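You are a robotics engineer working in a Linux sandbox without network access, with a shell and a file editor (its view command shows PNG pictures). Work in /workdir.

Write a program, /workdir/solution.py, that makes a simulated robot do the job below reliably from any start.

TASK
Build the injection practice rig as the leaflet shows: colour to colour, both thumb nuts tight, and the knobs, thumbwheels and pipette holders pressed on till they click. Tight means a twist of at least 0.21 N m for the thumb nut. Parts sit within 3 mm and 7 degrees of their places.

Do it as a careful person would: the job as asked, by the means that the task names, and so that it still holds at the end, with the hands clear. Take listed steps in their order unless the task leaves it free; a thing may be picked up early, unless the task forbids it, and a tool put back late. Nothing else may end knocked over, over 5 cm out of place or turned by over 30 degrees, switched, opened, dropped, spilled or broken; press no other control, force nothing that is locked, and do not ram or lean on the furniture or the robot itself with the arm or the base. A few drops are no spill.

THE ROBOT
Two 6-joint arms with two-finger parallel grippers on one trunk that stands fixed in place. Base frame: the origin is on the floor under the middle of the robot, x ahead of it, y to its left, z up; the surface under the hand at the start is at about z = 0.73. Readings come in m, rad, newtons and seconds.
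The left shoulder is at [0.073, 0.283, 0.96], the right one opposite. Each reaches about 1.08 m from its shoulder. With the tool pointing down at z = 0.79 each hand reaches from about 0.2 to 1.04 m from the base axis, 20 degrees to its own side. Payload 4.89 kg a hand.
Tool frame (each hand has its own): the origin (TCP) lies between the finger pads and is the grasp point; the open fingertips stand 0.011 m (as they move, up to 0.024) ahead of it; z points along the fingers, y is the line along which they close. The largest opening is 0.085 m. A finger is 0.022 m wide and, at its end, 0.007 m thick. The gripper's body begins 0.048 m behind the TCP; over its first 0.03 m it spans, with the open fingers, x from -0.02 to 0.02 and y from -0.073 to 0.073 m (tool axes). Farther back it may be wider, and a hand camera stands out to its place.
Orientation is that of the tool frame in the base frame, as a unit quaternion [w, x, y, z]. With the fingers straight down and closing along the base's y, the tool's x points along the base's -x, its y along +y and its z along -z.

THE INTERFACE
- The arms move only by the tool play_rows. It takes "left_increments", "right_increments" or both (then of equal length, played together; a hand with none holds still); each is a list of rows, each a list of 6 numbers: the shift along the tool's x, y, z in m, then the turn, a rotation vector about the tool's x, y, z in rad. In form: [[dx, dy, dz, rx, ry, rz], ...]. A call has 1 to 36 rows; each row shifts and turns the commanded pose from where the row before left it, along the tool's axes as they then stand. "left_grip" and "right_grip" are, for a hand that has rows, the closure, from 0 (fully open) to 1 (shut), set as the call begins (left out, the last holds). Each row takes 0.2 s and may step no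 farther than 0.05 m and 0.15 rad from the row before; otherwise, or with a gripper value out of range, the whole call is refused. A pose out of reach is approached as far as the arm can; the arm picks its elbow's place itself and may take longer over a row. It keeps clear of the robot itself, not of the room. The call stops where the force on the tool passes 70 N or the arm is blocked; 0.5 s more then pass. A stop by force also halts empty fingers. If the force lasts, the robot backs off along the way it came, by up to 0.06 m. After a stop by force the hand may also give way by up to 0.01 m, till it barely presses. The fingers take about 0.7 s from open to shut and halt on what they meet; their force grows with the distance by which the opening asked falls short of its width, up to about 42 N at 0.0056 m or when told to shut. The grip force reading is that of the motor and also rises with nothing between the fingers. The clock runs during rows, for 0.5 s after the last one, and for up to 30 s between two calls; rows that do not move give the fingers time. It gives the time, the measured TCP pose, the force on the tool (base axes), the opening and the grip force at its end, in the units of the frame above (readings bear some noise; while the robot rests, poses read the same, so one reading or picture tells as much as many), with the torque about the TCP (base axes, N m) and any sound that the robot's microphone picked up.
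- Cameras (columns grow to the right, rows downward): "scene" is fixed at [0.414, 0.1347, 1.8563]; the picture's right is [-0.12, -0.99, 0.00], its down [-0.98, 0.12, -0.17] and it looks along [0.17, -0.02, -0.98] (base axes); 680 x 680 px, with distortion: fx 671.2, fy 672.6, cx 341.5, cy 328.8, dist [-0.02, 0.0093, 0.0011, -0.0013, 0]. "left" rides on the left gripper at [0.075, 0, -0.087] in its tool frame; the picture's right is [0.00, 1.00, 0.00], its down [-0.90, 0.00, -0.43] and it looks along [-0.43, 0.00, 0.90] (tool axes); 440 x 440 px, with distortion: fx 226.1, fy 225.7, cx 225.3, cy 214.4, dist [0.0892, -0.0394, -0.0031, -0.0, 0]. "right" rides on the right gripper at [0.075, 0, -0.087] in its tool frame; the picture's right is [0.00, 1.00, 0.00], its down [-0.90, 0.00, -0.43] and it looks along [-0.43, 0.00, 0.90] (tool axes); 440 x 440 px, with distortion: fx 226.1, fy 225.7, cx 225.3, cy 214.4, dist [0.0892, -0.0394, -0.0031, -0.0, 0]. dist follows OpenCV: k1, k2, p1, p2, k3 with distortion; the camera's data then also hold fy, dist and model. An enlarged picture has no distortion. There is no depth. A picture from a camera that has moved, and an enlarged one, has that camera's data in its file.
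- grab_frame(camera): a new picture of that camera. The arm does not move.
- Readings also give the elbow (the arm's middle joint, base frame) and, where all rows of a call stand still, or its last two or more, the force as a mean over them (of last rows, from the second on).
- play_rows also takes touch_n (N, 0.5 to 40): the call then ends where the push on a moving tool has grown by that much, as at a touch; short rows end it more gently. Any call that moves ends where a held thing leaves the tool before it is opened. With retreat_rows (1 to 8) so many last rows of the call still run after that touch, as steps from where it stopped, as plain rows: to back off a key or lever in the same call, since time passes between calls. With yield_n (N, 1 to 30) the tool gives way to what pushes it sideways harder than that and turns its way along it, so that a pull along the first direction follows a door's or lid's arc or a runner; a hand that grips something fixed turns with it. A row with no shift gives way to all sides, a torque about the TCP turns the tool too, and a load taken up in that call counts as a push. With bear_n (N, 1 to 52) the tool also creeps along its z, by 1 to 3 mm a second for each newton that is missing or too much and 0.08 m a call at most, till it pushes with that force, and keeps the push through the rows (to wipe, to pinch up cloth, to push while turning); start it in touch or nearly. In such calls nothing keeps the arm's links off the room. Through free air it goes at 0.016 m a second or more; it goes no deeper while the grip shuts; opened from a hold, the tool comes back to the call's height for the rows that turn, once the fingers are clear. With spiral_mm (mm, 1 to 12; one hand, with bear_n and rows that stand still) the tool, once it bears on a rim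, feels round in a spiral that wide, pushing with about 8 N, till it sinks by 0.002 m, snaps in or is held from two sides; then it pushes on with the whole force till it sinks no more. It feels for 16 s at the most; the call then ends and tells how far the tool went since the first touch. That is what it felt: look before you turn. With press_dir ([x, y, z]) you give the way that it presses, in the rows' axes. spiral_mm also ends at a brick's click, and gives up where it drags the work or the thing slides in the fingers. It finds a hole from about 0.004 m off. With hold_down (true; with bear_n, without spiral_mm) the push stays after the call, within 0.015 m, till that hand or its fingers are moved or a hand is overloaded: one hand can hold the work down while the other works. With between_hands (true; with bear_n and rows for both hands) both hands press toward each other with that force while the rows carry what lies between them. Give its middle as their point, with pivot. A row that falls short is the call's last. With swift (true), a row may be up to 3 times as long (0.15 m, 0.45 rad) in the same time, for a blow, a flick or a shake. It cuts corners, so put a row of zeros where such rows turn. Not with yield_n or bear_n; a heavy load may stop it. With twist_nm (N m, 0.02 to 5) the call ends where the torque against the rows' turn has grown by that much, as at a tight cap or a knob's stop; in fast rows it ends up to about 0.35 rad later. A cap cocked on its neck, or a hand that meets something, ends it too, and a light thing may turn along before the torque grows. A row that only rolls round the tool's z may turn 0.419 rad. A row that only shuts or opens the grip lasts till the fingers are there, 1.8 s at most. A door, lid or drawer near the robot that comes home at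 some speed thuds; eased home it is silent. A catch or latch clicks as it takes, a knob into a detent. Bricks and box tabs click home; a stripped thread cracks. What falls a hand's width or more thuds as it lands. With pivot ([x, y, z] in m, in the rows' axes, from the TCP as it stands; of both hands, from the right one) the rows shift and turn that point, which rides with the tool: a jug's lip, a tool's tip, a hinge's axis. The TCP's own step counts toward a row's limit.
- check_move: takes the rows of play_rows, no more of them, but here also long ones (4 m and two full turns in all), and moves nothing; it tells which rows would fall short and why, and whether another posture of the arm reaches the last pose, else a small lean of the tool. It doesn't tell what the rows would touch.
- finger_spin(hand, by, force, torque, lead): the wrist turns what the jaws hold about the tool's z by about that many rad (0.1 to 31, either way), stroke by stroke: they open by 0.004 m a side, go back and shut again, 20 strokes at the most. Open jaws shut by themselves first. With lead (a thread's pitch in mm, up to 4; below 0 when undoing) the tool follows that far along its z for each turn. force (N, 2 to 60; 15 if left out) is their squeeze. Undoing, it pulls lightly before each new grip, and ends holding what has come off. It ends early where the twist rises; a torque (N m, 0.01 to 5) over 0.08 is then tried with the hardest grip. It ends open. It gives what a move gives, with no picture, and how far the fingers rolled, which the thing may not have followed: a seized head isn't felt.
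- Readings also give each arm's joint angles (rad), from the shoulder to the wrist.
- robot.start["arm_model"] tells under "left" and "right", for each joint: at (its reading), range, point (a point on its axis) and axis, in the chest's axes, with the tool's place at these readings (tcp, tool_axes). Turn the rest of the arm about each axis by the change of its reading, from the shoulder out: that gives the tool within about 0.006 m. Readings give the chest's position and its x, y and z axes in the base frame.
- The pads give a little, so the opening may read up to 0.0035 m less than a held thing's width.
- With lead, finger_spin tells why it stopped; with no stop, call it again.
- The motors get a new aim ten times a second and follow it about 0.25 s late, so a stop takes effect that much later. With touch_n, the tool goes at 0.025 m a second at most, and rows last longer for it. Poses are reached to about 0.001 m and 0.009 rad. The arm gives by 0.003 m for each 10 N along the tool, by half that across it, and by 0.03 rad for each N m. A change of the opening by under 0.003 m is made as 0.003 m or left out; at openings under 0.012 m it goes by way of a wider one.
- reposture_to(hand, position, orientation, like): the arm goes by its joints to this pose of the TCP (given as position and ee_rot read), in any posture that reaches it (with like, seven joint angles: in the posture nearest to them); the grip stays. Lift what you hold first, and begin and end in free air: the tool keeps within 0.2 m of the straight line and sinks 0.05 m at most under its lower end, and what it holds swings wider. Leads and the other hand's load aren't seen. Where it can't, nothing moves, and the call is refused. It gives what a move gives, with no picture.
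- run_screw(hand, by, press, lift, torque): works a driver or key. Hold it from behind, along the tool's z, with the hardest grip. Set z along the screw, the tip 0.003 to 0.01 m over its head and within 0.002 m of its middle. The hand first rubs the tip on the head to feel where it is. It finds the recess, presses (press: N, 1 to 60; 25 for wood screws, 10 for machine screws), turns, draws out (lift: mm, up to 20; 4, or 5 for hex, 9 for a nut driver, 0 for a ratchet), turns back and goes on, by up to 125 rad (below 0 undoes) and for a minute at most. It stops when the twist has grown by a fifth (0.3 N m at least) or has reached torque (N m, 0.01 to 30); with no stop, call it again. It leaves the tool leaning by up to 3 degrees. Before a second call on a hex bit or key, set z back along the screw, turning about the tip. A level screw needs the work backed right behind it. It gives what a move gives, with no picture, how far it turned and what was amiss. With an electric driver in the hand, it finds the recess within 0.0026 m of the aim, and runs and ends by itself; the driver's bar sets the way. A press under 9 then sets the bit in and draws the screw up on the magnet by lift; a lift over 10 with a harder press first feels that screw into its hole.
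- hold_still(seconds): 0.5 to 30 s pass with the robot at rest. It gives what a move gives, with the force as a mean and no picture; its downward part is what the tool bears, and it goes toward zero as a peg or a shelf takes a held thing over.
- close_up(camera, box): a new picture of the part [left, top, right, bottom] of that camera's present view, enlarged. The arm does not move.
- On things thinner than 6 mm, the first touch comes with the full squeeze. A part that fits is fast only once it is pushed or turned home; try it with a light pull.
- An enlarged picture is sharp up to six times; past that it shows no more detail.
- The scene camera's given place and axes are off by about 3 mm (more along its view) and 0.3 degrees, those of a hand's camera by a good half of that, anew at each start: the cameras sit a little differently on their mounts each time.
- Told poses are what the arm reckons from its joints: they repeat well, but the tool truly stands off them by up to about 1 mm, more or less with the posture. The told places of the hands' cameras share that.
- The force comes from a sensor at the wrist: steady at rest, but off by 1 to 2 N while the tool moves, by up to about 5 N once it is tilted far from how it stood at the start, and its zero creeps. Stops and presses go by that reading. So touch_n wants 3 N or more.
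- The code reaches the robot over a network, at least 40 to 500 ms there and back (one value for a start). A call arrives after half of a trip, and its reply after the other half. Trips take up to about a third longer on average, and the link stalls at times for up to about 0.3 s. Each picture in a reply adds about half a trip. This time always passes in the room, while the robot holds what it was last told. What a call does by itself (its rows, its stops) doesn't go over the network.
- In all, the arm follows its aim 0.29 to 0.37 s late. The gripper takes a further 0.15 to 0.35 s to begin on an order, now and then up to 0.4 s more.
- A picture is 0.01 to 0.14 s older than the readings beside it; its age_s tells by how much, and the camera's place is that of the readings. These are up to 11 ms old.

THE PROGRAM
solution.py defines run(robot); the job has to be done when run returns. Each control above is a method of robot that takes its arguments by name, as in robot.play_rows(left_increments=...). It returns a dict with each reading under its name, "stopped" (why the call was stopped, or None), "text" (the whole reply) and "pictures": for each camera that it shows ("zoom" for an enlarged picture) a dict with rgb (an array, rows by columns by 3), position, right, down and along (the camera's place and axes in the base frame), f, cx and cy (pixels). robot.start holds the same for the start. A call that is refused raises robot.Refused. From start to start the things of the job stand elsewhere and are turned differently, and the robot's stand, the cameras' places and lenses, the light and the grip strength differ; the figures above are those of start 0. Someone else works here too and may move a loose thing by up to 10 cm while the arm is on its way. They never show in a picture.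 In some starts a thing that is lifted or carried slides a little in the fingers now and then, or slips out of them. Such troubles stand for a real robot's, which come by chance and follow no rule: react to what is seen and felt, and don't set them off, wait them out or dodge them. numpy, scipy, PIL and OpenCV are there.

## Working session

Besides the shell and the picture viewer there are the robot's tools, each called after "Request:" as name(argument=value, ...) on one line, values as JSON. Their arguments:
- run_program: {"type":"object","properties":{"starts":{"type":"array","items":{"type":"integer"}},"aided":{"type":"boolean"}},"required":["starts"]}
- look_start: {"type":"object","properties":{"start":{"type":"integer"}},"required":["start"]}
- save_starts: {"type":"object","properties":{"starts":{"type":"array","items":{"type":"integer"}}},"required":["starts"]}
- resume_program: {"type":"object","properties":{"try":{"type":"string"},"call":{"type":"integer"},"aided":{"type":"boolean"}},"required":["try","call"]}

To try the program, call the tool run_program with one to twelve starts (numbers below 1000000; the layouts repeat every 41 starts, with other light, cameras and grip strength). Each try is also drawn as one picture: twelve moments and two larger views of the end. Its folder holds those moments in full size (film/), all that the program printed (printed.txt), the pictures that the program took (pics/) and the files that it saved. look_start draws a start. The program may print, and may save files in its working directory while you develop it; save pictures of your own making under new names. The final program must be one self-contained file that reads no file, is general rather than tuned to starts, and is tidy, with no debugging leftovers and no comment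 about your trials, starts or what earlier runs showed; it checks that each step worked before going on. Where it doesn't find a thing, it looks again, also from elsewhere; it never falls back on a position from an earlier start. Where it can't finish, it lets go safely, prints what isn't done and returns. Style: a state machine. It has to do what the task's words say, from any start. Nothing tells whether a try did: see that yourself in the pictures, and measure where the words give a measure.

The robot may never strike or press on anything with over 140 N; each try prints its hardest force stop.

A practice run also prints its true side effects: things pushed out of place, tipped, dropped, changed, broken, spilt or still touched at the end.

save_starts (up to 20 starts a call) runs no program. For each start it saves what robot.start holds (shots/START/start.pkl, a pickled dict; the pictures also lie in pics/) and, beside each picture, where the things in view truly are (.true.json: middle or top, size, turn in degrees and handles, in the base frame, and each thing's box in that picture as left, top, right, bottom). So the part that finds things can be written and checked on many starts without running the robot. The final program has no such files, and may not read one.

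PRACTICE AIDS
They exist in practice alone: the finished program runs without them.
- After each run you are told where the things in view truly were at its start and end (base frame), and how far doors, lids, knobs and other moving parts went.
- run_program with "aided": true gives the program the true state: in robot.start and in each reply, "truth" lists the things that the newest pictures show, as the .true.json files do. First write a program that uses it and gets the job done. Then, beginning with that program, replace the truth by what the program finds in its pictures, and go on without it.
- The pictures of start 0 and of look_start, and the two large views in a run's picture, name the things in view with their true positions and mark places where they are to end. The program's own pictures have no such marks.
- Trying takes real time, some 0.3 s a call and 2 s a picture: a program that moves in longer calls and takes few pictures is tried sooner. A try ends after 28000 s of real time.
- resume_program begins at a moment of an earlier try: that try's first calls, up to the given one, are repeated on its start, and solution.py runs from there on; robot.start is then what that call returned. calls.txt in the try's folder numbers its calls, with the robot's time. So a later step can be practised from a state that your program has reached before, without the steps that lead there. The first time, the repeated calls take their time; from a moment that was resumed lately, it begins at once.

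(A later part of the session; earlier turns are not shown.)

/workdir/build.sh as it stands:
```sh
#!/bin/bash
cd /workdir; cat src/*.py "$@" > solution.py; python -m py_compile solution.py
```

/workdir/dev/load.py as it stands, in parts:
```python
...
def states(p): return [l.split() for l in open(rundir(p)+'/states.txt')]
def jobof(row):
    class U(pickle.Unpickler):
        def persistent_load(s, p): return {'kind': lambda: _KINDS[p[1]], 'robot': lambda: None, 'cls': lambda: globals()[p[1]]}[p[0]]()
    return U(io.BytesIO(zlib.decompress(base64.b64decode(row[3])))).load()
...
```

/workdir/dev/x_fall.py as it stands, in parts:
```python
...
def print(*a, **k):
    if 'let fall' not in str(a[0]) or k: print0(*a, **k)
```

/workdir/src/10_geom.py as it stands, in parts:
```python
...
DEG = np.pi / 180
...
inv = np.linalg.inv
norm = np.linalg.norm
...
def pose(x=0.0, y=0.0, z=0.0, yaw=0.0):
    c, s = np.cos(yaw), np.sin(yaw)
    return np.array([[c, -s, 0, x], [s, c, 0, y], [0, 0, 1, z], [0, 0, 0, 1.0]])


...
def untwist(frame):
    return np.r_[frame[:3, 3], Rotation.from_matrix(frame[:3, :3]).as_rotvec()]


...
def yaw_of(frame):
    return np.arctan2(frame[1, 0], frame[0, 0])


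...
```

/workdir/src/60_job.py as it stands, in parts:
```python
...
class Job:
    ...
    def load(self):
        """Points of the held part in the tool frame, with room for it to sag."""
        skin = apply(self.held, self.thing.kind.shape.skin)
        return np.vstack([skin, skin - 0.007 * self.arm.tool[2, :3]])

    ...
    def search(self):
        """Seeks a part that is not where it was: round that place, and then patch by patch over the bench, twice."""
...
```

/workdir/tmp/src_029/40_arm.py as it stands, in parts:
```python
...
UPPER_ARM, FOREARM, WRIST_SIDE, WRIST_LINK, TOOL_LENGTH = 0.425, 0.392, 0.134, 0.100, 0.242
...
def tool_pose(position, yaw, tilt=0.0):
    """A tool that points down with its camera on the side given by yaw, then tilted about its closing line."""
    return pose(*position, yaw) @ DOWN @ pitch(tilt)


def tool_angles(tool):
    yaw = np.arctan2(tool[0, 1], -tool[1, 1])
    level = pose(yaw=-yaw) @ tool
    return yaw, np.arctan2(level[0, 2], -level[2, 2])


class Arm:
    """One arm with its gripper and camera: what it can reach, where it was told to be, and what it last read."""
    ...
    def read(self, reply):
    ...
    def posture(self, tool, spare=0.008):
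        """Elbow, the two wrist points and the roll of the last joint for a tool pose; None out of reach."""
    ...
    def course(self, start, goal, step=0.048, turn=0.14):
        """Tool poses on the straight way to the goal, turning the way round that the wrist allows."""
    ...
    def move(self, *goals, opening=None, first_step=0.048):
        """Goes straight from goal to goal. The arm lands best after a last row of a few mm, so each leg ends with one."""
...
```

```bash
cd /workdir && sed -n 330,580p src/60_job.py; cat dev/hook.py dev/x_fall.py
```

```text
    def lift(self):
        """The way by which a part that was just taken gets clear of what is round it."""
        arm, load = self.arm, self.load()
        poses = [arm.tool]
        for distance in np.arange(0.02, 0.13, 0.01):
            points, tool = apply(poses[-1], load), pose(*(distance * self.grasp.way)) @ arm.tool
            is_clear = min(self.room.to_things(points, [self.thing]), points[:, 2].min() - BENCH_Z) > 0.01
            if is_clear or arm.posture(tool) is None:
                break
            poses.append(tool)
        return poses[1:][-1:]

    def set_down(self):
        """Puts the part on a free spot of the bench."""
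        grasp, thing = self.grasp, self.thing
        if grasp.spot is None:
            grasp.spot = self.planner(thing).free_spot(grasp)
        if grasp.spot is None:
            raise Trouble("there is no free spot")
        self.travel(raised(grasp.spot @ inv(grasp.held), 0.022), lift=self.lift())
        self.arm.feel(0.024, 4)
        self.trace('set down', left=(self.arm.tool - grasp.spot @ inv(grasp.held))[2, 3] * 1000)
        thing.frame = grasp.spot
        self.let_go()
        return self.next_step

    # ------------------------------------------------------------ states: fitting a part

    def carry(self):
        """Brings the part over its seat; a little aside where it would hide the part that it goes on."""
        ways = self.planner(self.thing).ways_on(self.arm, self.grasp.held, self.grasp.width + 0.008)
        if not ways:
            return self.set_down
        self.turn = ways[0][1]
        over = raised(self.seat(self.step) @ pose(yaw=self.turn) @ inv(self.held), self.step.kind.depth + 0.025)
        aside = pose(*-0.035 * over[:2, 0]) @ over
        if self.step.support and self.room.clearance(self.arm, aside, self.grasp.width, [self.thing], self.load()) > 0.01:
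            over = aside
        self.travel(over, lift=self.lift())
        self.grasp.way = UP
        return self.align

    def align(self):
        """Measures, in the same pictures, how the part sits in the fingers and where its seat is."""
        arm, step, room = self.arm, self.step, self.room
        self.thing.frame = arm.tool @ self.held
        mouth = Thing(step.kind, raised(self.seat(step), step.kind.depth - 2 * step.kind.half[2]))
        views = [arm.look_at(self.base.surroundings(0)),
                 arm.look_at(np.vstack([self.thing.surroundings(0.004), mouth.surroundings(0)]))]
        part = find_held(views[1:], step.kind, arm.tool, self.held)
        self.trace('in hand', views=views[1:], found=[part], shift=untwist(inv(arm.tool) @ part.frame @ inv(self.held)))
        if part.merit < 0.45:
            return self.set_down
        self.thing.frame, self.held = part.frame, inv(arm.tool) @ part.frame
        base = find_base_again(views, self.base.frame, room.known(self.base))
        self.trace('base', views=views[:1], shape=BASE.shape, blockers=room.known(self.base), found=[base], shift=untwist(inv(self.base.frame) @ base.frame))
        if base.merit < 0.6:
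            self.shift_base(Survey([*views, arm.look()], self.base.frame[:3, 3], 0.3).best(BASE))
            raise Trouble("the base has moved")
        self.shift_base(base.frame)
        if step.support:
            under = step.support.thing
            match = best_first(refined(views, under.kind, under.frame @ pose(yaw=play * DEG), (1, 1, 0.01, 0.01, 0.01, 1.5),
                                       room.known(under), (1.7, 1.2, 0.7, 0.5)) for play in (0, -2.5, 2.5))[0]
            self.trace('support', views=views[1:], shape=under.kind.shape, blockers=room.known(under), found=[match], shift=untwist(inv(under.frame) @ match.frame))
            if match.extent > 35 and match.merit > 0.6:
                under.frame = match.frame
            elif match.extent > 35 and match.merit < 0.35:
                under.seated, under.lost = False, True
                return self.set_down
        return self.insert

    def insert(self):
        """Lowers the part by feel, and feels round for the way in wherever it stops short."""
        arm, kind, home = self.arm, self.step.kind, self.home()
        arm.move(raised(home, kind.depth + 0.016), raised(home, kind.depth + 0.004))
        arm.clicked = False
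        arm.feel(self.short() + 0.003, 3.5, 0.022)
        shorts = [self.short()]
        while shorts[-1] > 0.0026 and len(shorts) < 6 and (len(shorts) < 3 or shorts[-1] < shorts[-3] - 0.001):
            arm.bear(8, spiral_mm=2.5)
            shorts.append(self.short())
        self.trace('lowered', shorts=np.array(shorts) * 1000, shift=untwist(inv(home) @ arm.tool))
        if kind.button and shorts[-1] < 0.0045:
            return self.push
        if shorts[-1] > 0.003:
            return self.back_out
        return self.screw if kind is NUT else self.release

    def push(self):
        """Pushes the held part straight down; where it neither clicks nor sinks, feels for the way in and pushes harder."""
        arm, bore = self.arm, apply(self.held, (self.step.kind.button[0], 0, 0))
        for force in (26, 31, 36):
            straight = pose(*(apply(arm.tool, bore) - apply(self.home(), bore))) @ self.home()
            arm.bear(force, arm.course(arm.tool, straight, turn=0.03) + [straight] * 5)
            self.trace('pushed', short=self.short() * 1000, force=arm.force, shift=untwist(inv(self.home()) @ arm.tool))
            if arm.clicked or self.short() + self.step.kind.spare < 0.004:
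                return self.release
            arm.bear(8, spiral_mm=2.5)
        return self.back_out

    def back_out(self):
        """Draws the part off its seat for another go. Where it sticks, or was well on twice, lets go to see how it settles."""
        kind, misses = self.step.kind, self.tried("insert")
        left = self.short() + kind.spare
        if misses % 2 == 0 and left < kind.depth / 2:
            return self.release
        if self.arm.feel(max(kind.depth - left, 0) + 0.008, 7, 0, -UP) > 0.005:
            return self.screw if kind is NUT else self.release
        return self.carry if misses % 2 else self.set_down

    def screw(self):
        """Runs the nut down in strokes with a light grip, till it stiffens."""
        arm, width, seat = self.arm, self.grasp.width, self.seat(self.step)
        place = [*(arm.tool if self.held is None else arm.tool @ self.held)[:2, 3], self.level_seat()[2, 3] + 0.0075 + fingertip(width)]
        first, last = self.room.free_arc(arm, place, width + 0.008, [self.thing])
        self.thing.frame, self.held, turned = seat, None, 0.0
        while turned < 70 and self.tried("stroke") < 90:
            begin = arm.posture(arm.tool, 0)[3]
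            is_stiff = not arm.roll(max(last - begin, 0.01), bear_n=4, twist_nm=0.12)
            end = arm.posture(arm.tool, 0)[3]
            turned += end - begin
            self.trace('stroke', turned=turned, z=(arm.tool[2, 3] - place[2]) * 1000, torque=arm.torque[2])
            arm.grip(width + 0.008)
            begin = max(min(end, last - 0.7), first) if is_stiff else first
            arm.roll(begin - end, *[arm.rolled(place, begin)] * 2)
            if is_stiff:
                return self.tighten
            arm.grip(width - 0.0015)
        return self.release

    def tighten(self):
        """Turns the nut on in small steps with the hardest grip; two readings of the twist must show it tight."""
        arm, zero, twists = self.arm, self.arm.torque[2], [0, 0]
        arm.grip(0)
        while len(twists) < 16 and twists[-2] < NUT_TWIST + 0.08:
            arm.play([arm.tool @ pose(yaw=0.05)] * 3)
            twists = sorted([*twists, arm.torque[2] - zero])
        self.step.is_fast = twists[-2] > NUT_TWIST + 0.04
        self.trace('tighten', twists=np.array(twists[2:]) * 100)
        if not self.step.is_fast:
            return self.screw
        print(f"{self.step.name}: tight at {twists[-2]:.2f} N m")
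        return self.release

    def release(self):
        step = self.step
        if self.held is not None:
            self.thing.frame = self.seat(step) @ pose(yaw=self.turn)
            step.is_fast = self.arm.clicked
        self.let_go()
        return self.verify

    def verify(self):
        """Looks whether the part sits on its seat; in doubt, from more sides."""
        thing, known = self.thing, self.room.known(self.thing)
        views = [self.arm.look_at(thing.surroundings(0.008))]
        match = refined(views, thing.kind, thing.frame, (1.5, 1.5, 0.3, 0.5, 0.5, 3), known)
        self.trace('verify', views=views, blockers=known, found=[match], shift=untwist(inv(thing.frame) @ match.frame))
        thing.frame = match.frame
        if match.merit < 0.58 or self.height_on_seat(self.step) > 0.0025:
            self.examine(match.frame)
        return self.next_step

    def press(self):
        """Presses on the part with the fingertips till it clicks."""
        step, (x, z, opening) = self.step, self.step.kind.button
        tools = [tool_pose((x, 0, z + fingertip(opening)), yaw) for yaw in (0, np.pi)]
        ways = [(cost + 0.5 * i, arm, self.seat(step) @ pose(yaw=turn) @ tool) for i, arm in enumerate(self.arms)
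                for tool in tools for cost, turn in self.planner(self.thing).ways_on(arm, inv(tool), opening)]
        if not ways:
            raise Trouble("there is no room to press")
        _, arm, tool = min(ways, key=lambda way: way[0])
        self.use(arm)
        self.travel(raised(tool, 0.03))
        arm.grip(opening)
        arm.clicked = False
        arm.feel(0.034, 5)
        arm.bear(CLICK_FORCE, [arm.tool] * 6)
        self.trace('pressed', sank=(tool[2, 3] - arm.tool[2, 3]) * 1000, force=arm.force, clicked=arm.clicked)
        step.is_fast = arm.clicked
        arm.move(raised(tool, HOVER), first_step=0.02)
        arm.grip(2 * step.kind.half[1] + 0.008)
        return self.verify

    def accept(self):
        """The part is home and fast: from now on it belongs to the rig."""
        thing, seat = self.thing, self.seat(self.step)
        thing.frame = seat @ pose(yaw=yaw_of(inv(seat) @ thing.frame) if thing.kind.is_round else 0)
        thing.seated = True
        return self.next_step

    # ------------------------------------------------------------ states: mishaps and the end

    def regroup(self):
        """Gets the hand into free air, and takes the job up again."""
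        arm = self.arm
        if self.held is None:
            arm.grip(max(arm.opening + 0.006, self.grasp.opening if self.grasp else 0))
        if arm.tool[2, 3] < BENCH_Z + 0.16:
            arm.move(raised(arm.tool, 0.04), first_step=0.015)
        if self.step.thing is None:
            return self.survey if self.room else self.look_round
        if self.held is not None:
            return self.carry if self.grasp.spot is None and self.step.tries["trouble"] % 3 else self.set_down
        return self.search if self.thing.lost else self.next_step

    def inspect(self):
        """Looks once more at all that could have been knocked off since it went on."""
        self.inspections += 1
        loose = [step for step in self.steps if step.kind.depth < 0.02 and step.kind is not NUT]
        for side in (*SIDES, None) if self.inspections < 4 else ():
            group = [step.thing for step in loose if step.side == side]
            box = np.vstack([thing.surroundings(0.004) for thing in group])
            views = [self.arm.look_at(box) for yaw in (150, 210) if self.view_from(box.mean(0), 0.14, yaw * DEG, 1)]
            for thing in group:
                match = refined(views, thing.kind, thing.frame, (1.5, 1.5, 1, 1, 1, 5), self.room.known(thing))
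                self.trace('inspect ' + thing.kind.name, found=[match], shift=untwist(inv(thing.frame) @ match.frame))
                if match.merit < 0.45 and match.extent > 20:
                    thing.seated, thing.lost = False, True
        return self.finish if all(step.is_done for step in self.steps) else self.next_step

    def give_up(self):
        """Puts down what is held, on the bench if it can, or else on what is under it."""
        if self.held is not None:
            with contextlib.suppress(Trouble, self.robot.Refused):
                self.set_down()
        if self.held is not None:
            with contextlib.suppress(Trouble, self.robot.Refused):
                self.arm.feel(self.arm.tool[2, 3] - BENCH_Z, 4)
                self.let_go()
        return self.finish

    def finish(self):
        if self.room:
            with contextlib.suppress(Trouble, self.robot.Refused):
                self.use(None)
        left = [step.name for step in self.steps if not step.is_done]
        left += [step.name + " (pressed, but no click)" for step in self.steps if step.is_done and step.needs_fastening and not step.is_fast]
        print("Not done: " + ", ".join(left) if left else "The rig is built.")


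def run(robot):
    Job(robot).run()


import pickle, time, traceback, os
_LOG = open('trace.txt', 'w'); _CALLS = open('moves.txt', 'w'); _N = [0, 0]; _T0 = time.time()
def _fmt(v):
    if isinstance(v, np.ndarray): return '[' + ' '.join((f'{x:.2f}' if abs(v).max() < 1.01 and len(v) == 3 else f'{x:.1f}') for x in v.ravel()) + ']'
    if isinstance(v, float): return f'{v:.2f}'
    return str(v).replace('\n', ' | ')
def _overlay(view, shape, frame, blockers, size=440):
    im = cv2.resize(np.clip(view.image, 0, 255).astype(np.uint8)[:, :, ::-1], (size, size)); k = size / view.size
    s = view.edges(shape, frame, 0.0006, blockers) if frame is not None else None
    if s:
        for p, c in zip(view.project(s[0])[0], s[3]):
            cv2.circle(im, tuple((((p + 0.5) * k - 0.5) * 16).astype(int).tolist()), 14, (0, 255, 0) if c > 0.4 else (255, 0, 255), -1, cv2.LINE_AA, 4)
    return im
def _trace(self, tag, views=(), found=None, shape=None, blockers=(), shift=None, **k):
    _N[0] += 1
    out = f'  {_N[0]:3d} {tag}'
    if tag == 'survey':
        out += ' ' + ' '.join(f'{kd.name[:9]}:' + ','.join([f'{m.merit:.2f}'[2:] for m, k2 in found if k2 is kd and m.merit > 0.45][:5]) for kd in dict.fromkeys(f[1] for f in found))
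        out += '\n      ' + ' '.join(_fmt(untwist(inv(self.room.things[1].frame) @ t.frame) / np.repeat([MM, DEG], 3)) for t in self.room.things[2:4])
    elif found is not None: out += ' merit ' + ' '.join(f'{f.merit:.2f}/{f.extent:.0f}' for f in found[:1])
    if tag in ('examine', 'search') and found:
        alt = next((q for q in found if q.frame[:3, 2] @ found[0].frame[:3, 2] < 0.9), None)
        out += f' ev {found[0].evidence:.1f} alt {alt.evidence if alt else 0:.1f} at {_fmt((found[0].centre - BENCH_Z * UP) * 100)}'
    if 'lie' in k: k['lie'] = k['lie'][2, :3]
    if tag == 'plan':
        g = self.grasp
        out += ' none' if g is None else f' {self.thing.kind.name} {g.arm.name} w{g.width*1000:.0f} o{g.opening*1000:.0f} ang {np.round(np.array(tool_angles(self.thing.frame @ g.tool))/DEG)} tcp {np.round(g.tool[:3,3]*1000)}' + ('' if g.spot is None else f' RELAY up {np.round(g.spot[2,:3],1)}')
    if shift is not None: out += ' shift ' + _fmt(shift / np.repeat([MM, DEG], 3))
    if tag == 'gripped': out += f' {self.arm.opening*1000:.1f}'
    out += ''.join(f' {a}={_fmt(b)}' for a, b in k.items())
    print(out, file=_LOG, flush=True)
    for i, v in enumerate(views):
        im = _overlay(v, shape or self.thing.kind.shape, found[0].frame if found else None, blockers)
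        cv2.putText(im, f'{_N[0]} {tag}', (3, 14), 0, 0.5, (0, 255, 255), 1)
        cv2.imwrite(f't{_N[0]:03d}_{i}.jpg', im, [cv2.IMWRITE_JPEG_QUALITY, 90])
Job.trace = _trace
class _Spy:
    def __init__(s, robot): s.__dict__.update(r=robot, start=robot.start, Refused=robot.Refused, t=0.0)
    def __getattr__(s, name):
        def call(**k):
            r = getattr(s.r, name)(**k); _N[1] += 1; s.__dict__['t'] = r.get('t', s.t)
            if name == 'play_rows' and os.environ.get('X', '1'):
                h = 'left' if 'left_increments' in k else 'right'; print(_N[1], h, len(k[h + '_increments']), {a: b for a, b in k.items() if 'incr' not in a}, r[h + '_position'], r[h + '_ee_rot'], r[h + '_wrist_force'], r[h + '_width'], r['t'], r['stopped'], file=_CALLS, flush=True)
            snd = [l for l in r['text'].split('\n') if 'sound' in l or 'heard' in l]
            if snd or (r.get('stopped') and 'as much as was asked' not in r['stopped'] and 'it sank and' not in r['stopped']): print(f'      !! call {_N[1]}: {str(r.get("stopped")).split("; the comm")[0]} {snd}', file=_LOG, flush=True)
            return r
        return call
import io, zlib, base64
_KINDS = {k.name: k for v in list(globals().values()) for k in (v.values() if isinstance(v, dict) and v is not globals() else [v]) if isinstance(k, Kind)}
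class _P(pickle.Pickler):
    def persistent_id(s, o):
        if isinstance(o, Kind): return 'kind', o.name
        if isinstance(o, _Spy): return 'robot', 0
        if isinstance(o, type) and o.__name__ in ('Job', 'Arm', 'Thing', 'Room', 'Step', 'Grasp', 'Pinch'): return 'cls', o.__name__
def _load(data, robot):
    class U(pickle.Unpickler):
        def persistent_load(s, p): return {'kind': lambda: _KINDS[p[1]], 'robot': lambda: robot, 'cls': lambda: globals()[p[1]]}[p[0]]()
    return U(io.BytesIO(zlib.decompress(data))).load()
_STATES = open('states.txt', 'w')
def _wrap(name):
    f = getattr(Job, name)
    def g(self):
        b = io.BytesIO(); _P(b).dump(self)
        print(_N[1], name, (self.step.name if self.step else '-').replace(' ', '_'), base64.b64encode(zlib.compress(b.getvalue())).decode(), file=_STATES, flush=True)
        if name == 'next_step':
            nxt = next((s.name for s in self.steps if not (s.thing and s.thing.seated)), None)
            if nxt != _N[-1]: _N.append(nxt); print(f'== call {_N[1]} t={self.robot.t:.0f} cpu={time.process_time():.0f} real={time.time()-_T0:.0f}', nxt, file=_LOG, flush=True)
            if _STOP and nxt and _STOP in nxt: return None
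        if time.time() - _T0 > _LIMIT or os.path.exists('/workdir/tmp/halt'): print('TIME', file=_LOG); return None
        return f(self)
    g.__name__ = name; setattr(Job, name, g)
for _n in _STATE_NAMES if '_STATE_NAMES' in globals() else 'survey next_step plan approach take search set_down carry align insert drag push back_out press screw tighten release verify regroup inspect give_up finish'.split(): _wrap(_n)
_LIMIT = 6600; _RESUME = None; _STOP = None; _PATCH = None
def run(robot):
    global _T0
    robot.start['t']; _T0 = time.time()
    try:
        spy = _Spy(robot)
        if _RESUME:
            _N[1] = _RESUME[0]; job = _load(base64.b64decode(_RESUME[2]), spy)
            fresh = {s.name: s for s in leaflet_steps()}
            for s in job.steps: s.place = fresh[s.name].place
            if _PATCH: _PATCH(job)
            job.state = getattr(job, _RESUME[1]); job.run()
        else: Job(spy).run()
    except Exception:
        traceback.print_exc(file=_LOG); print(traceback.format_exc()[-600:])
    _LOG.flush()

# recovery exercise: the hand lets each chosen part fall once, on the way or tilted over the bench
_RNG = [None]
_carry = Job.carry
def _fall(self):
    if _RNG[0] is None: _RNG[0] = np.random.default_rng(int(abs(self.robot.start['left_position'][0]) * 1e4) + _SEED)
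    rng = _RNG[0]; step = self.step; arm = self.arm
    if self.tried('fall') > 1 or rng.random() > _SHARE.get(step.kind.name.split()[-1], 0.4): return _carry(self)
    ways = self.planner(self.thing).ways_on(arm, self.grasp.held, self.grasp.width + 0.008)
    over = raised(self.seat(step) @ pose(yaw=ways[0][1]) @ inv(self.held), step.kind.depth + 0.025)
    how = 'way'
    if rng.random() < _TILTED and step.kind not in (DISH, INSERT):
        places = [apply(self.room.bench, [rng.uniform(0.15, 0.45), rng.uniform(0.08, 0.7), 0.002]) for _ in range(30)]
        p = max(places, key=lambda p: self.room.to_things(p[None], [self.thing], 0.2))
        tools = [tool_pose(p + 0.085 * UP, y, 58 * DEG) for y in rng.permutation(12) * 30 * DEG]
        tool = next((t for t in tools if self.room.clearance(arm, t, FULL_OPENING, [self.thing], self.load()) > 0.012), None)
        if tool is not None: self.travel(tool, lift=self.lift()); how = 'tilted'
    if how == 'way':
        lift = self.lift(); poses = [arm.tool]
        for c in [*lift, *Route(self.room, arm, [arm.tool, *lift][-1], over, arm.opening, [self.thing], self.load()).corners()]: poses += arm.course(poses[-1], c)
        arm.play(poses[1:rng.integers(4, len(poses) + 1)])
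    arm.grip(self.grasp.width + 0.012)
    self.trace('FALL ' + how)
    raise Dropped('let fall')
_fall.__name__ = 'carry'; Job.carry = _fall
def _skip(self):
    step = self.step
    self.trace('GAVE UP ' + step.name)
    if self.held is not None or step.thing is None: return _give_up(self)
    stack = (RISER, *COARSE.values(), FINE, GOLD)
    def gone(s): return s is step or s.support is step or s.thing is self.thing or (step.kind in stack and s.side == step.side and not s.is_done and s.kind not in (WHEEL, *BARREL.values()))
    self.steps = [s for s in self.steps if not gone(s)]; self.inspections = 9
    return self.next_step
_give_up = Job.give_up; _skip.__name__ = 'give_up'; Job.give_up = _skip
_SEED = 0; _TILTED = 0.55; _SHARE = dict(nut=0.6, knob=0.6, holder=0.7, barrel=0.7, thumbwheel=0.6, dish=0.7); _LIMIT = 5400
print0 = print
def print(*a, **k):
    if 'let fall' not in str(a[0]) or k: print0(*a, **k)
```

```bash
cd /workdir && grep -n -B3 -A2 "held up" runs/031_start17/trace.txt | cut -c1-220 | head -50
```

```text
114-  104 plan gold arm right w24 o38 ang [ 3. 60.] tcp [12.  0. 28.] RELAY up [0. 0. 1.]
115-  105 approach merit 0.92/98
116-  106 gripped 37.5 left=8.01
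117:  107 TROUBLE why=the arm was held up
118:  108 TROUBLE why=the arm was held up
119:  109 TROUBLE why=the arm was held up
120:  110 TROUBLE why=the arm was held up
121:  111 TROUBLE why=the arm was held up
122:  112 TROUBLE why=the arm was held up
123:  113 TROUBLE why=the arm was held up
124:  114 TROUBLE why=the arm was held up
125:  115 TROUBLE why=the arm was held up
126:  116 TROUBLE why=the arm was held up
127:  117 TROUBLE why=the arm was held up
128:  118 TROUBLE why=the arm was held up
129:  119 TROUBLE why=the arm was held up
130:  120 TROUBLE why=the arm was held up
131-  121 GAVE UP gold arm on the teal side
132-== call 347 t=762 cpu=118 real=1493 gold arm on the red side
--
227-  208 plan teal barrel right w22 o36 ang [-90.  57.] tcp [-14.  -0.  38.] RELAY up [0. 0. 1.]
228-  209 approach merit 0.81/105
229-  210 gripped 36.0 left=5.07
230:  211 TROUBLE why=the arm was held up
231:  212 TROUBLE why=the arm was held up
232:  213 TROUBLE why=the arm was held up
233:  214 TROUBLE why=the arm was held up
234:  215 TROUBLE why=the arm was held up
235:  216 TROUBLE why=the arm was held up
236:  217 TROUBLE why=the arm was held up
237:  218 TROUBLE why=the arm was held up
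238:  219 TROUBLE why=the arm was held up
239:  220 TROUBLE why=the arm was held up
240:  221 TROUBLE why=the arm was held up
241:  222 TROUBLE why=the arm was held up
242:  223 TROUBLE why=the arm was held up
243:  224 TROUBLE why=the arm was held up
244-  225 GAVE UP teal barrel on the teal side
245-== call 681 t=1447 cpu=203 real=3151 red barrel on the red side
```

```bash
cd /workdir && for r in runs/031_*; do echo $r; grep "!!" $r/trace.txt | sed 's/.*call [0-9]*: //' | cut -c1-130 | sed 's/[0-9.]\+/N/g' | sort | uniq -c | sort -rn | head -8; done
```

```text
runs/031_start17
      3 None ['heard: snap']
      1 stopped in row N (right hand): the torque grew by the amount asked []
      1 None ['heard: thud']
runs/031_start18
      2 stopped in row N (left hand): the torque grew by the amount asked []
      2 stopped in row N (left hand): the held thing left the tool []
      2 None ['heard: thud']
runs/031_start20
      2 None ['heard: thud']
      2 None ['heard: snap']
      1 stopped in row N (right hand): the held thing left the tool []
      1 stopped in row N (left hand): the torque grew by the amount asked []
      1 stopped in row N (left hand): the held thing left the tool []
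runs/031_start21
      2 stopped in row N (left hand): the torque grew by the amount asked []
      1 None ['heard: thud']
runs/031_start3
      1 None ['heard: thud']
runs/031_start4
      2 stopped in row N (left hand): the torque grew by the amount asked []
runs/031_start6
      4 None ['heard: snap']
      2 stopped in row N (left hand): the held thing left the tool []
      1 stopped in row N (right hand): the torque grew by the amount asked []
      1 stopped in row N (left hand): the torque grew by the amount asked []
runs/031_start8
      2 stopped in row N (left hand): the torque grew by the amount asked []
      2 None ['heard: thud']
      1 stopped in row N (left hand): the held thing left the tool []
      1 None ['heard: snap']
```

```bash
cd /workdir && awk '$1>=312 && $1<=332' runs/031_start17/moves.txt | cut -c1-230; ls runs/031_start17 | grep -v jpg; sed -n 318,326p runs/031_start17/calls.txt | cut -c1-400
```

```text
312 right 8 {} [0.4664, 0.3244, 0.9497] [0.0, 1.0, 0.03, -0.001] [-0.6, -0.5, 0.3] 0.0853 726.2 None
313 right 1 {'right_grip': 0.0} [0.4665, 0.3244, 0.9496] [0.0, 1.0, 0.03, -0.001] [-0.9, -0.4, 0.3] 0.0853 727.2 None
314 right 4 {'right_grip': 0.0} [0.5282, 0.2841, 0.9502] [0.0, 1.0, 0.03, -0.001] [-0.7, 0.2, 0.9] 0.0853 728.9 None
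316 right 7 {'right_grip': 0.0} [0.4675, 0.3236, 0.9503] [0.001, 1.0, 0.03, 0.0] [-0.7, 0.0, 0.9] 0.0853 730.3 None
317 right 8 {} [0.4672, 0.3236, 0.9499] [0.0, 1.0, 0.03, -0.001] [-0.5, 0.1, 0.7] 0.0853 731.3 None
318 right 1 {'right_grip': 0.0} [0.4672, 0.3235, 0.9498] [0.0, 1.0, 0.03, -0.001] [-0.7, 0.0, 0.8] 0.0853 732.3 None
319 right 4 {'right_grip': 0.0} [0.5278, 0.2837, 0.9508] [0.001, 1.0, 0.03, 0.002] [-1.2, -0.2, 0.7] 0.0853 733.9 None
321 right 7 {'right_grip': 0.0} [0.4681, 0.3233, 0.9507] [0.001, 1.0, 0.03, 0.003] [-1.1, -0.3, 0.2] 0.0853 735.5 None
322 right 8 {} [0.4684, 0.3231, 0.9506] [0.001, 1.0, 0.03, 0.002] [-0.8, -0.4, 0.1] 0.0853 736.5 None
323 right 1 {'right_grip': 0.0} [0.4684, 0.3231, 0.9506] [0.001, 1.0, 0.03, 0.002] [-0.8, -0.3, 0.1] 0.0853 737.6 None
324 right 4 {'right_grip': 0.0} [0.5278, 0.2832, 0.9495] [-0.001, 1.0, 0.03, -0.001] [-1.0, -0.1, 0.2] 0.0853 739.2 None
326 right 7 {'right_grip': 0.0} [0.4658, 0.3245, 0.9494] [0.0, 1.0, 0.03, -0.001] [-0.5, -0.3, 0.7] 0.0853 740.6 None
327 right 8 {} [0.4661, 0.3244, 0.9495] [-0.001, 1.0, 0.03, -0.001] [-0.3, -0.1, 0.9] 0.0853 741.6 None
328 right 1 {'right_grip': 0.0} [0.4661, 0.3244, 0.9494] [-0.001, 1.0, 0.03, -0.001] [-0.2, -0.2, 0.8] 0.0853 742.6 None
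329 right 4 {'right_grip': 0.0} [0.5282, 0.2832, 0.9505] [-0.001, 1.0, 0.03, -0.002] [-0.8, 0.3, 0.6] 0.0853 744.2 None
331 right 7 {'right_grip': 0.0} [0.4675, 0.324, 0.9496] [0.001, 1.0, 0.03, 0.003] [-1.1, 0.1, 0.4] 0.0853 745.6 None
332 right 8 {} [0.4678, 0.3238, 0.9495] [0.001, 1.0, 0.03, 0.002] [-1.0, -0.4, 0.6] 0.0853 746.6 None
calls.txt
film
film.png
moves.txt
pics
printed.txt
solution.py
states.txt
trace.txt
318 732.3 s play_rows
319 733.9 s play_rows
320 734.1 s close_up
321 735.5 s play_rows
322 736.5 s play_rows
323 737.6 s play_rows
324 739.2 s play_rows
325 739.3 s close_up
326 740.6 s play_rows
```

```bash
cd /workdir && awk '$1>=268 && $1<=284' runs/031_start17/moves.txt | cut -c1-230; cat dev/load.py dev/replay.py dev/resume.py
```

```text
268 left 25 {} [0.4922, 0.2814, 0.7945] [-0.464, -0.027, 0.885, -0.013] [0.8, -3.3, -4.5] 0.024 664.8 None
269 left 12 {'touch_n': 4} [0.4921, 0.2815, 0.7718] [-0.464, -0.027, 0.885, -0.013] [0.2, -3.4, -3.9] 0.024 668.2 stopped in row 12 (left hand): the force on the tool changed by as much as was asked; the commanded pose now lies on
270 left 1 {'left_grip': 0.577960140679953} [0.4921, 0.2815, 0.7718] [-0.464, -0.027, 0.885, -0.013] [0.4, -3.4, -4.2] 0.036 669.7 None
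271 left 5 {} [0.492, 0.2809, 0.8215] [-0.464, -0.027, 0.885, -0.013] [0.8, -3.2, -4.8] 0.036 671.5 None
272 left 12 {} [0.4181, 0.2994, 1.2697] [-0.001, 0.0, 1.0, 0.001] [0.0, 0.3, -1.4] 0.036 675.0 None
273 right 27 {'right_grip': 0.5545134818288394} [0.4492, 0.2782, 0.8272] [-0.012, 0.866, 0.024, 0.499] [-0.8, -1.5, 0.3] 0.0375 681.2 None
275 right 2 {} [0.446, 0.278, 0.8252] [-0.018, 0.865, 0.025, 0.5] [-0.2, -1.0, 1.1] 0.0375 682.8 None
276 right 17 {'touch_n': 6} [0.4465, 0.2787, 0.7846] [-0.018, 0.865, 0.025, 0.5] [-0.7, -1.2, 1.9] 0.0375 687.0 None
277 right 1 {'right_grip': 0.5545134818288394} [0.4465, 0.2787, 0.7846] [-0.018, 0.865, 0.025, 0.5] [-0.7, -1.2, 1.7] 0.0375 688.1 None
278 right 5 {} [0.4453, 0.2789, 0.8259] [-0.015, 0.866, 0.028, 0.5] [-0.8, -1.4, 0.2] 0.0375 689.9 None
279 right 10 {'right_grip': 0.0} [0.5276, 0.2832, 0.9505] [0.0, 1.0, 0.029, 0.001] [-1.1, 0.7, 0.5] 0.0853 692.7 None
281 right 7 {'right_grip': 0.0} [0.4681, 0.3229, 0.9507] [0.001, 1.0, 0.029, 0.003] [-0.8, -0.4, 0.5] 0.0853 694.2 None
282 right 8 {} [0.4681, 0.3228, 0.9507] [0.0, 1.0, 0.029, 0.002] [-0.6, -0.1, 0.7] 0.0853 695.2 None
283 right 1 {'right_grip': 0.0} [0.4682, 0.3228, 0.9507] [0.0, 1.0, 0.029, 0.002] [-0.6, 0.0, 0.9] 0.0853 696.2 None
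284 right 4 {'right_grip': 0.0} [0.5289, 0.2836, 0.9495] [-0.001, 1.0, 0.029, -0.002] [-0.9, -0.1, 0.7] 0.0853 697.8 None
UPTO='60'
exec(open('/workdir/dev/core.py').read())
import os,json,io,zlib,base64
np.set_printoptions(precision=2,suppress=True,linewidth=170)
_KINDS = {k.name: k for v in list(globals().values()) for k in (v.values() if isinstance(v, dict) and v is not globals() else [v]) if isinstance(k, Kind)}
Job.trace=lambda *a,**k: None
def rundir(p): return '/workdir/runs/'+p if os.path.isdir('/workdir/runs/'+p) else sorted(glob.glob('/workdir/runs/'+p+'*'))[0]
def states(p): return [l.split() for l in open(rundir(p)+'/states.txt')]
def jobof(row):
    class U(pickle.Unpickler):
        def persistent_load(s, p): return {'kind': lambda: _KINDS[p[1]], 'robot': lambda: None, 'cls': lambda: globals()[p[1]]}[p[0]]()
    return U(io.BytesIO(zlib.decompress(base64.b64decode(row[3])))).load()
def picnums(p): return sorted(int(f.split('/')[-1].split('_')[0]) for f in glob.glob(rundir(p)+'/pics/*_zoom.png'))
def viewof(p,n,arm,opening):
    f=glob.glob(rundir(p)+f'/pics/*{n:03d}_zoom.png')[0]; j=json.load(open(f[:-3]+'json')); j['rgb']=cv2.imread(f)[:,:,::-1]
    v=View(j,arm); v.tool=v.told@inv(arm.mount); v.riders=[(hand_shape(round(opening/MM)),v.tool)]; return v
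U6=np.repeat([MM,DEG],3)
@functools.lru_cache(None)
def _cams(p): return {n: np.array(json.load(open(glob.glob(rundir(p)+f'/pics/*{n:03d}_zoom.json')[0]))['position']) for n in picnums(p)}
def pics_at(p,arm): return [n for n,c in _cams(p).items() if norm(c-(arm.tool@arm.mount)[:3,3])<0.0007]
# replays the recorded pictures of a run through the present sources, with a perfect arm
import os,sys,json,glob,pickle
run_,ncalls=sys.argv[1],int(sys.argv[2])
os.makedirs('/workdir/tmp/rp',exist_ok=True); os.chdir('/workdir/tmp/rp'); os.system('rm -f *')
UPTO='60'; exec(open('/workdir/dev/core.py').read()); exec(open('/workdir/dev/hook.py').read())
class Stop(Exception): pass
class Fake:
    class Refused(Exception): pass
    def __init__(s):
        s.start=pickle.load(open(f'/workdir/shots/{run_.split("start")[1]}/start.pkl','rb')); s.r=dict(s.start); s.n=0
        s.pics=sorted(glob.glob(f'/workdir/runs/{run_}/pics/*_zoom.png'),key=lambda f:int(f.split('/')[-1].split('_')[0]))
    def tick(s):
        s.n+=1
        if s.n>ncalls: raise Stop
    def close_up(s,camera,box):
        s.tick(); f=s.pics.pop(0); j=json.load(open(f[:-3]+'json')); j['rgb']=cv2.imread(f)[:,:,::-1]
        if camera!='scene':
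            a=next(a for a in job.arms if a.name==camera); d=norm((a.tool@a.mount)[:3,3]-j['position'])
            if d>0.01: print('diverged at',s.n,d); raise Stop
        return {'pictures':{'zoom':j},'text':'','stopped':None}
    def play_rows(s,**k):
        s.tick(); h='left' if 'left_increments' in k else 'right'; T=toolof(s.r,h)
        for r in k[h+'_increments']: T=T@twist(r)
        s.r[h+'_position']=T[:3,3].tolist(); s.r[h+'_ee_rot']=np.roll(Rotation.from_matrix(T[:3,:3]).as_quat(),1).tolist()
        if h+'_grip' in k: s.r[h+'_width']=(1-k[h+'_grip'])*FULL_OPENING
        return dict(s.r)
job=Job(_Spy(Fake()))
try: job.run()
except Stop: pass
"""resume.py RUNPREFIX STATE STEPSUBSTR [nth] [stop=...] [extra.py]: builds solution.py resuming there; prints try and call"""
import sys,glob,os,subprocess
d=sorted(glob.glob('/workdir/runs/'+sys.argv[1]+'*'))[0]
rows=[l.split() for l in open(d+'/states.txt')]
rest=sys.argv[4:]; nth=[int(a) for a in rest if a.lstrip('-').isdigit()]
hits=[r for r in rows if r[1]==sys.argv[2] and sys.argv[3] in r[2]]
r=hits[nth[0] if nth else 0]
txt=f'\n_RESUME = ({r[0]}, {r[1]!r}, {r[3]!r})\n'
for a in rest:
    if a.startswith('stop='): txt+=f'_STOP = {a[5:]!r}\n'
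    if a.endswith('.py'): txt+=open(a).read()
open('/workdir/tmp/resume_part.py','w').write(txt)
subprocess.run(['/workdir/build.sh','dev/hook.py','tmp/resume_part.py'])
print(os.path.basename(d),'call',r[0],r[1],r[2],len(hits),'hits')
```

```bash
cd /workdir && cat > tmp/q1.py <<'E'
exec(open('/workdir/dev/load.py').read())
s=pickle.load(open('/workdir/shots/17/start.pkl','rb'))
for h in ('left','right'):
    m=s['arm_model'][h]
    for k in m: print(h,k,np.round(np.array(m[k]),3).tolist())
import re,ast
for run in ('031_start17','031_start20','031_start3','031_start6'):
    rows=states(run); job=jobof(rows[5])
    arms={a.name:a for a in job.arms}
    # calls just before regroup
    calls=sorted({int(r[0]) for r in rows if r[1]=='regroup'})
    mv={int(l.split()[0]):l for l in open(f'/workdir/runs/{run}/moves.txt')}
    last=None
    for c in calls:
        l=mv.get(c)
        if not l: continue
        h=l.split()[1]; v=[ast.literal_eval(x) for x in re.findall(r'\[[^\]]*\]',l)]
        if l.split()[2]=='1' or 'left the tool' in l: continue
        T=pose(*v[0]); w,x,y,z=v[1]; T[:3,:3]=Rotation.from_quat([x,y,z,w]).as_matrix()
        if last is not None and norm(T[:3,3]-last)<0.01: continue
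        last=T[:3,3]
        a=arms[h]; out=T[:3,3]-TOOL_LENGTH*T[:3,2]-a.shoulder
        pan=np.arctan2(out[1],out[0])+a.side*np.arcsin(WRIST_SIDE/norm(out[:2]))
        p=a.posture(T,0)
        print(run,c,h,v[0],np.round(np.array(tool_angles(T))/DEG),'pan',round(pan,3),'level',round(norm(out[:2]),3),None if p is None else [np.round(q,3).tolist() for q in p])
E
python tmp/q1.py
```

```text
left at [0.02, -0.097, 0.0, 1.998, 1.9, 1.569, 0.02]
left range [[-2.967, 2.967], [-1.658, 1.955], [0.0, 0.0], [0.035, 2.862], [-1.152, 4.765], [-2.967, 2.967], [-3.054, 3.054]]
left point [[0.06, 0.42, 0.0], [0.057, 0.282, 0.0], [0.057, 0.282, 0.0], [0.019, 0.414, 0.423], [0.39, 0.406, 0.296], [0.387, 0.28, 0.296], [0.487, 0.277, 0.196]]
left axis [[0.0, 0.0, -1.0], [0.02, 1.0, 0.0], [0.0, 0.0, 0.0], [0.02, 1.0, 0.0], [-0.02, -1.0, 0.0], [1.0, -0.02, -0.001], [0.001, 0.002, 1.0]]Traceback (most recent call last):
    return bound(*args, **kwds)
numpy._core._exceptions._UFuncOutputCastingError: Cannot cast ufunc 'multiply' output from dtype('float64') to dtype('bool') with casting rule 'same_kind'

During handling of the above exception, another exception occurred:

Traceback (most recent call last):
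  File "/workdir/tmp/q1.py", line 5, in <module>
    for k in m: print(h,k,np.round(np.array(m[k]),3).tolist())
                          ~~~~~~~~^^^^^^^^^^^^^^^^^^
numpy._core._exceptions._UFuncOutputCastingError: Cannot cast ufunc 'multiply' output from dtype('float64') to dtype('bool') with casting rule 'same_kind'
```

```bash
cd /workdir && sed -i 's/    for k in m: print(h,k,np.round(np.array(m\[k\]),3).tolist())/    print(h,{k:m[k] for k in m if k not in ("point","axis","tcp","tool_axes")})/' tmp/q1.py && python tmp/q1.py
```

```text
left {'at': [0.01972, -0.09652, 0.0, 1.99753, 1.90031, 1.56923, 0.02025], 'range': [[-2.96706, 2.96706], [-1.65806, 1.95477], [0.0, 0.0], [0.03491, 2.86234], [-1.15192, 4.76475], [-2.96706, 2.96706], [-3.05433, 3.05433]], 'slides': [False, False, False, False, False, False, False]}
right {'at': [0.1302, 0.34261, 0.0, 1.39347, 1.73625, 1.57062, 0.13038], 'range': [[-2.96706, 2.96706], [-1.65806, 1.95477], [0.0, 0.0], [0.03491, 2.86234], [-1.15192, 4.76475], [-2.96706, 2.96706], [-3.05433, 3.05433]], 'slides': [False, False, False, False, False, False, False]}
031_start17 282 right [0.4681, 0.3228, 0.9507] [3. 0.] pan 0.911 level 0.847 [[0.272, -0.148, 1.208], [0.512, 0.162, 1.192], [0.406, 0.244, 1.192], -2.289]
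031_start17 590 right [0.4455, 0.2455, 0.9496] [-90.   0.] pan 0.87 level 0.77 [[0.238, -0.209, 1.283], [0.484, 0.083, 1.192], [0.382, 0.169, 1.192], -0.699]
031_start20 289 right [0.4024, 0.2809, 0.7856] [-16.  55.] pan 1.199 level 0.77 [[0.194, -0.077, 1.172], [0.299, 0.194, 0.909], [0.175, 0.243, 0.909], -1.737]
031_start20 645 right [0.4309, 0.3563, 0.9468] [30.  7.] pan 0.985 level 0.837 [[0.246, -0.139, 1.219], [0.462, 0.186, 1.176], [0.35, 0.26, 1.176], -2.691]
031_start20 659 right [0.4376, 0.3488, 0.9458] [31.  7.] pan 0.97 level 0.833 [[0.248, -0.145, 1.224], [0.468, 0.176, 1.176], [0.358, 0.252, 1.176], -2.709]
031_start3 46 left [0.7687, 0.1466, 0.8049] [164. -15.] pan -0.183 level 0.697 [[0.347, 0.367, 1.27], [0.638, 0.313, 1.013], [0.614, 0.181, 1.013], 0.093]
031_start3 723 left [0.4272, -0.2362, 0.9511] [ 6. -0.] pan -0.88 level 0.751 [[0.226, 0.219, 1.296], [0.467, -0.073, 1.193], [0.364, -0.158, 1.193], 2.163]
031_start6 424 right [0.4678, 0.0953, 1.0221] [-81.  30.] pan 0.838 level 0.744 [[0.226, -0.236, 1.305], [0.487, 0.055, 1.266], [0.387, 0.144, 1.266], -0.821]
```

```bash
cd /workdir && cat > dev/x_reach.py <<'E'

def run(robot):
    rng = np.random.default_rng(1); out = []
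    arms = [Arm(robot, 'right'), Arm(robot, 'left')]
    for arm, other in (arms, arms[::-1]):
        other.move(other.rest)
        arm.move(tool_pose([0.55, 0.2 * arm.side, 1.05], np.pi))
        n = 0
        while n < 350:
            T = tool_pose([rng.uniform(0.28, 0.95), rng.uniform(-0.5, 0.75), rng.uniform(0.75, 1.1) if rng.random() < 0.6 else rng.uniform(0.75, 0.85)], rng.uniform(-np.pi, np.pi), rng.uniform(-45, 65) * DEG if rng.random() < 0.7 else 0)
            if arm.posture(T) is None: continue
            poses = arm.course(arm.tool, T, 0.08, 0.25)
            if len(poses) > 36 or any(arm.posture(p) is None for p in poses): continue
            chain = [arm.tool, *poses]
            rows = [untwist(inv(a) @ b).round(8).tolist() for a, b in zip(chain, chain[1:])]
            try: txt = robot.check_move(**{arm.name + '_increments': rows})['text']
            except robot.Refused as e: txt = 'REFUSED ' + str(e)
            out.append((arm.name, arm.shoulder, poses, txt)); n += 1
    pickle.dump(out, open('reach.pkl', 'wb'))
E
./build.sh dev/hook.py dev/x_reach.py
```

```text
(no output)
```

Request:
run_program(starts=[17], aided=true)

```text
start 17: the program ran to its end; ended at 121 s after 704 calls; force stops 0; side effects: none; picture: runs/032_start17/film.png
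truly, at the start (base frame, m): injection rig base middle [0.632, 0.133, 0.776], turned -91.0 degrees; riser block middle [0.659, 0.347, 0.737], turned -50.0 degrees; teal coarse drive middle [0.379, 0.235, 0.745], turned -1.0 degrees; fine drive middle [0.545, 0.427, 0.739], turned -55.0 degrees; gold holder arm middle [0.636, 0.425, 0.74], turned -17.0 degrees; teal injector barrel middle [0.468, 0.147, 0.757], turned 127.0 degrees; riser block middle [0.718, -0.161, 0.737], turned -154.0 degrees; red coarse drive middle [0.433, -0.073, 0.745], turned 41.0 degrees; fine drive middle [0.573, -0.093, 0.739], turned -23.0 degrees; gold holder arm middle [0.492, -0.202, 0.74], turned -13.0 degrees; red injector barrel middle [0.578, -0.195, 0.757], turned -172.0 degrees; round stage insert middle [0.765, 0.278, 0.737], turned -92.0 degrees; practice dish middle [0.782, -0.098, 0.736], turned -52.0 degrees; thumb nut middle [0.905, 0.313, 0.738], turned -151.0 degrees; blue drive knob middle [0.618, 0.487, 0.739], turned -153.0 degrees; black injector thumbwheel middle [0.785, 0.379, 0.738], turned 21.0 degrees
truly, at the end (base frame, m): injection rig base middle [0.632, 0.133, 0.776], turned -91.0 degrees; riser block middle [0.659, 0.347, 0.737], turned -50.0 degrees; teal coarse drive middle [0.379, 0.235, 0.745], turned -1.0 degrees; fine drive middle [0.545, 0.427, 0.739], turned -55.0 degrees; gold holder arm middle [0.636, 0.425, 0.74], turned -17.0 degrees; teal injector barrel middle [0.468, 0.147, 0.757], turned 127.0 degrees; riser block middle [0.718, -0.161, 0.737], turned -154.0 degrees; red coarse drive middle [0.433, -0.073, 0.745], turned 41.0 degrees; fine drive middle [0.573, -0.093, 0.739], turned -23.0 degrees; gold holder arm middle [0.492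, -0.202, 0.74], turned -13.0 degrees; red injector barrel middle [0.578, -0.195, 0.757], turned -172.0 degrees; round stage insert middle [0.765, 0.278, 0.737], turned -92.0 degrees; practice dish middle [0.782, -0.098, 0.736], turned -52.0 degrees; thumb nut middle [0.905, 0.313, 0.738], turned -151.0 degrees; blue drive knob middle [0.618, 0.487, 0.739], turned -153.0 degrees; black injector thumbwheel middle [0.785, 0.379, 0.738], turned 21.0 degrees
```

```bash
cd /workdir && cat > tmp/q2.py <<'E'
exec(open('/workdir/dev/load.py').read())
import re
out=pickle.load(open('/workdir/runs/032_start17/reach.pkl','rb'))
c=collections.Counter((o[0],re.sub(r'-?[0-9.]+','N',o[3])[:260]) for o in out)
for k,v in c.most_common(14): print(v,k)
E
python tmp/q2.py
```

```text
348 ('left', 'every row is in reach')
345 ('right', 'every row is in reach')
2 ('right', 'right hand would fall short: row N (row N: the arm would meet the other arm; short by N m and N rad; no clear posture reaches the last pose from here; it does with the tool turned by [N, N, N] rad about the base axes)')
1 ('right', 'right hand would fall short: row N, N (row N: the arm would meet the other arm; short by N m and N rad; another posture of the arm reaches the last pose)')
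1 ('right', 'right hand would fall short: row N, N, N (row N: the arm would meet the other arm; short by N m and N rad; no clear posture reaches the last pose from here; it does with the tool turned by [N, N, N] rad about the base axes)')
1 ('right', 'right hand would fall short: row N, N, N, N, N (row N: the arm would meet the other arm; short by N m and N rad; no clear posture reaches the last pose from here)')
1 ('left', 'left hand would fall short: row N, N (row N: the arm would meet the other arm; short by N m and N rad; another posture of the arm reaches the last pose)')
1 ('left', "left hand would fall short: row N (row N: the arm would meet the robot's body; short by N m and N rad; no clear posture reaches the last pose from here; it does with the tool turned by [N, N, N] rad about the base axes)")
```

```bash
cd /workdir && cat >> tmp/q2.py <<'E'
job=jobof(states('031_start17')[5]); arms={a.name:a for a in job.arms}
print(job.room.bench[:3,3], yaw_of(job.room.bench)/DEG, [a.shoulder for a in arms.values()])
for name,sh,poses,txt in out:
    if 'short' in txt:
        i=int(re.search(r'row (\d+)',txt)[1]); T=poses[i-1]; a=arms[name]
        print(name,i,len(poses),T[:3,3],np.round(np.array(tool_angles(T))/DEG),[np.round(q,2).tolist() for q in a.posture(T)], re.search('meet[^;]*;[^;]*',txt)[0])
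E
python tmp/q2.py | tail -8; python - <<'E'
import pickle,glob,numpy as np
for i in range(0,26,3):
    s=pickle.load(open(f'/workdir/shots/{i}/start.pkl','rb')); print(i,s['chest position'],np.round(s['arm_model']['left']['point'][0],3),np.round(s['chest axes'][0],3))
E
```

```text
[ 0.28 -0.26  0.73] -2.5575755199029984 [array([0.06, 0.42, 0.96]), array([ 0.06, -0.42,  0.96])]
right 9 10 [0.48 0.07 1.07] [-76.  56.] [[0.25, -0.19, 1.26], [0.49, 0.12, 1.28], [0.39, 0.2, 1.28], -0.64] meet the other arm; short by 0.026 m and 0.209 rad
right 6 8 [0.39 0.23 1.02] [114.   0.] [[0.2, -0.24, 1.32], [0.44, 0.07, 1.26], [0.33, 0.15, 1.26], 2.07] meet the other arm; short by 0.045 m and 0.122 rad
right 13 17 [0.37 0.39 0.85] [-9. 49.] [[0.18, -0.06, 1.15], [0.28, 0.29, 0.99], [0.16, 0.33, 0.99], -1.8] meet the other arm; short by 0.038 m and 0.175 rad
right 6 6 [0.48 0.24 1.02] [158.   0.] [[0.25, -0.21, 1.28], [0.51, 0.08, 1.26], [0.41, 0.17, 1.26], 1.22] meet the other arm; short by 0.006 m and 0.0 rad
right 9 9 [0.45 0.42 1.03] [69. 39.] [[0.24, -0.17, 1.25], [0.46, 0.14, 1.16], [0.35, 0.21, 1.16], 2.93] meet the other arm; short by 0.065 m and 0.227 rad
left 7 8 [ 0.42 -0.27  0.96] [124.   0.] [[0.23, 0.19, 1.28], [0.46, -0.11, 1.2], [0.36, -0.19, 1.2], 0.06] meet the other arm; short by 0.065 m and 0.122 rad
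left 9 9 [0.79 0.67 0.91] [84. 65.] [[0.38, 0.5, 1.22], [0.66, 0.56, 0.95], [0.69, 0.43, 0.95], 2.27] meet the robot's body; short by 0.061 m and 0.209 rad
0 [0.0002, 0.0, 0.9601] [0.06 0.42 0.  ] [ 1. -0.  0.]
3 [0.0001, 0.0001, 0.9602] [0.06 0.42 0.  ] [1. 0. 0.]
6 [0.0001, 0.0003, 0.9599] [0.06 0.42 0.  ] [1. 0. 0.]
9 [0.0, -0.0, 0.9599] [0.06 0.42 0.  ] [1. 0. 0.]
12 [0.0001, -0.0, 0.9601] [0.06 0.42 0.  ] [1. 0. 0.]
15 [-0.0001, -0.0001, 0.96] [0.06 0.42 0.  ] [1. 0. 0.]
18 [-0.0002, 0.0001, 0.96] [0.06 0.42 0.  ] [1. 0. 0.]
21 [0.0001, -0.0, 0.9601] [0.06 0.42 0.  ] [1. 0. 0.]
24 [0.0, -0.0001, 0.96] [0.06 0.42 0.  ] [1. 0. 0.]
```

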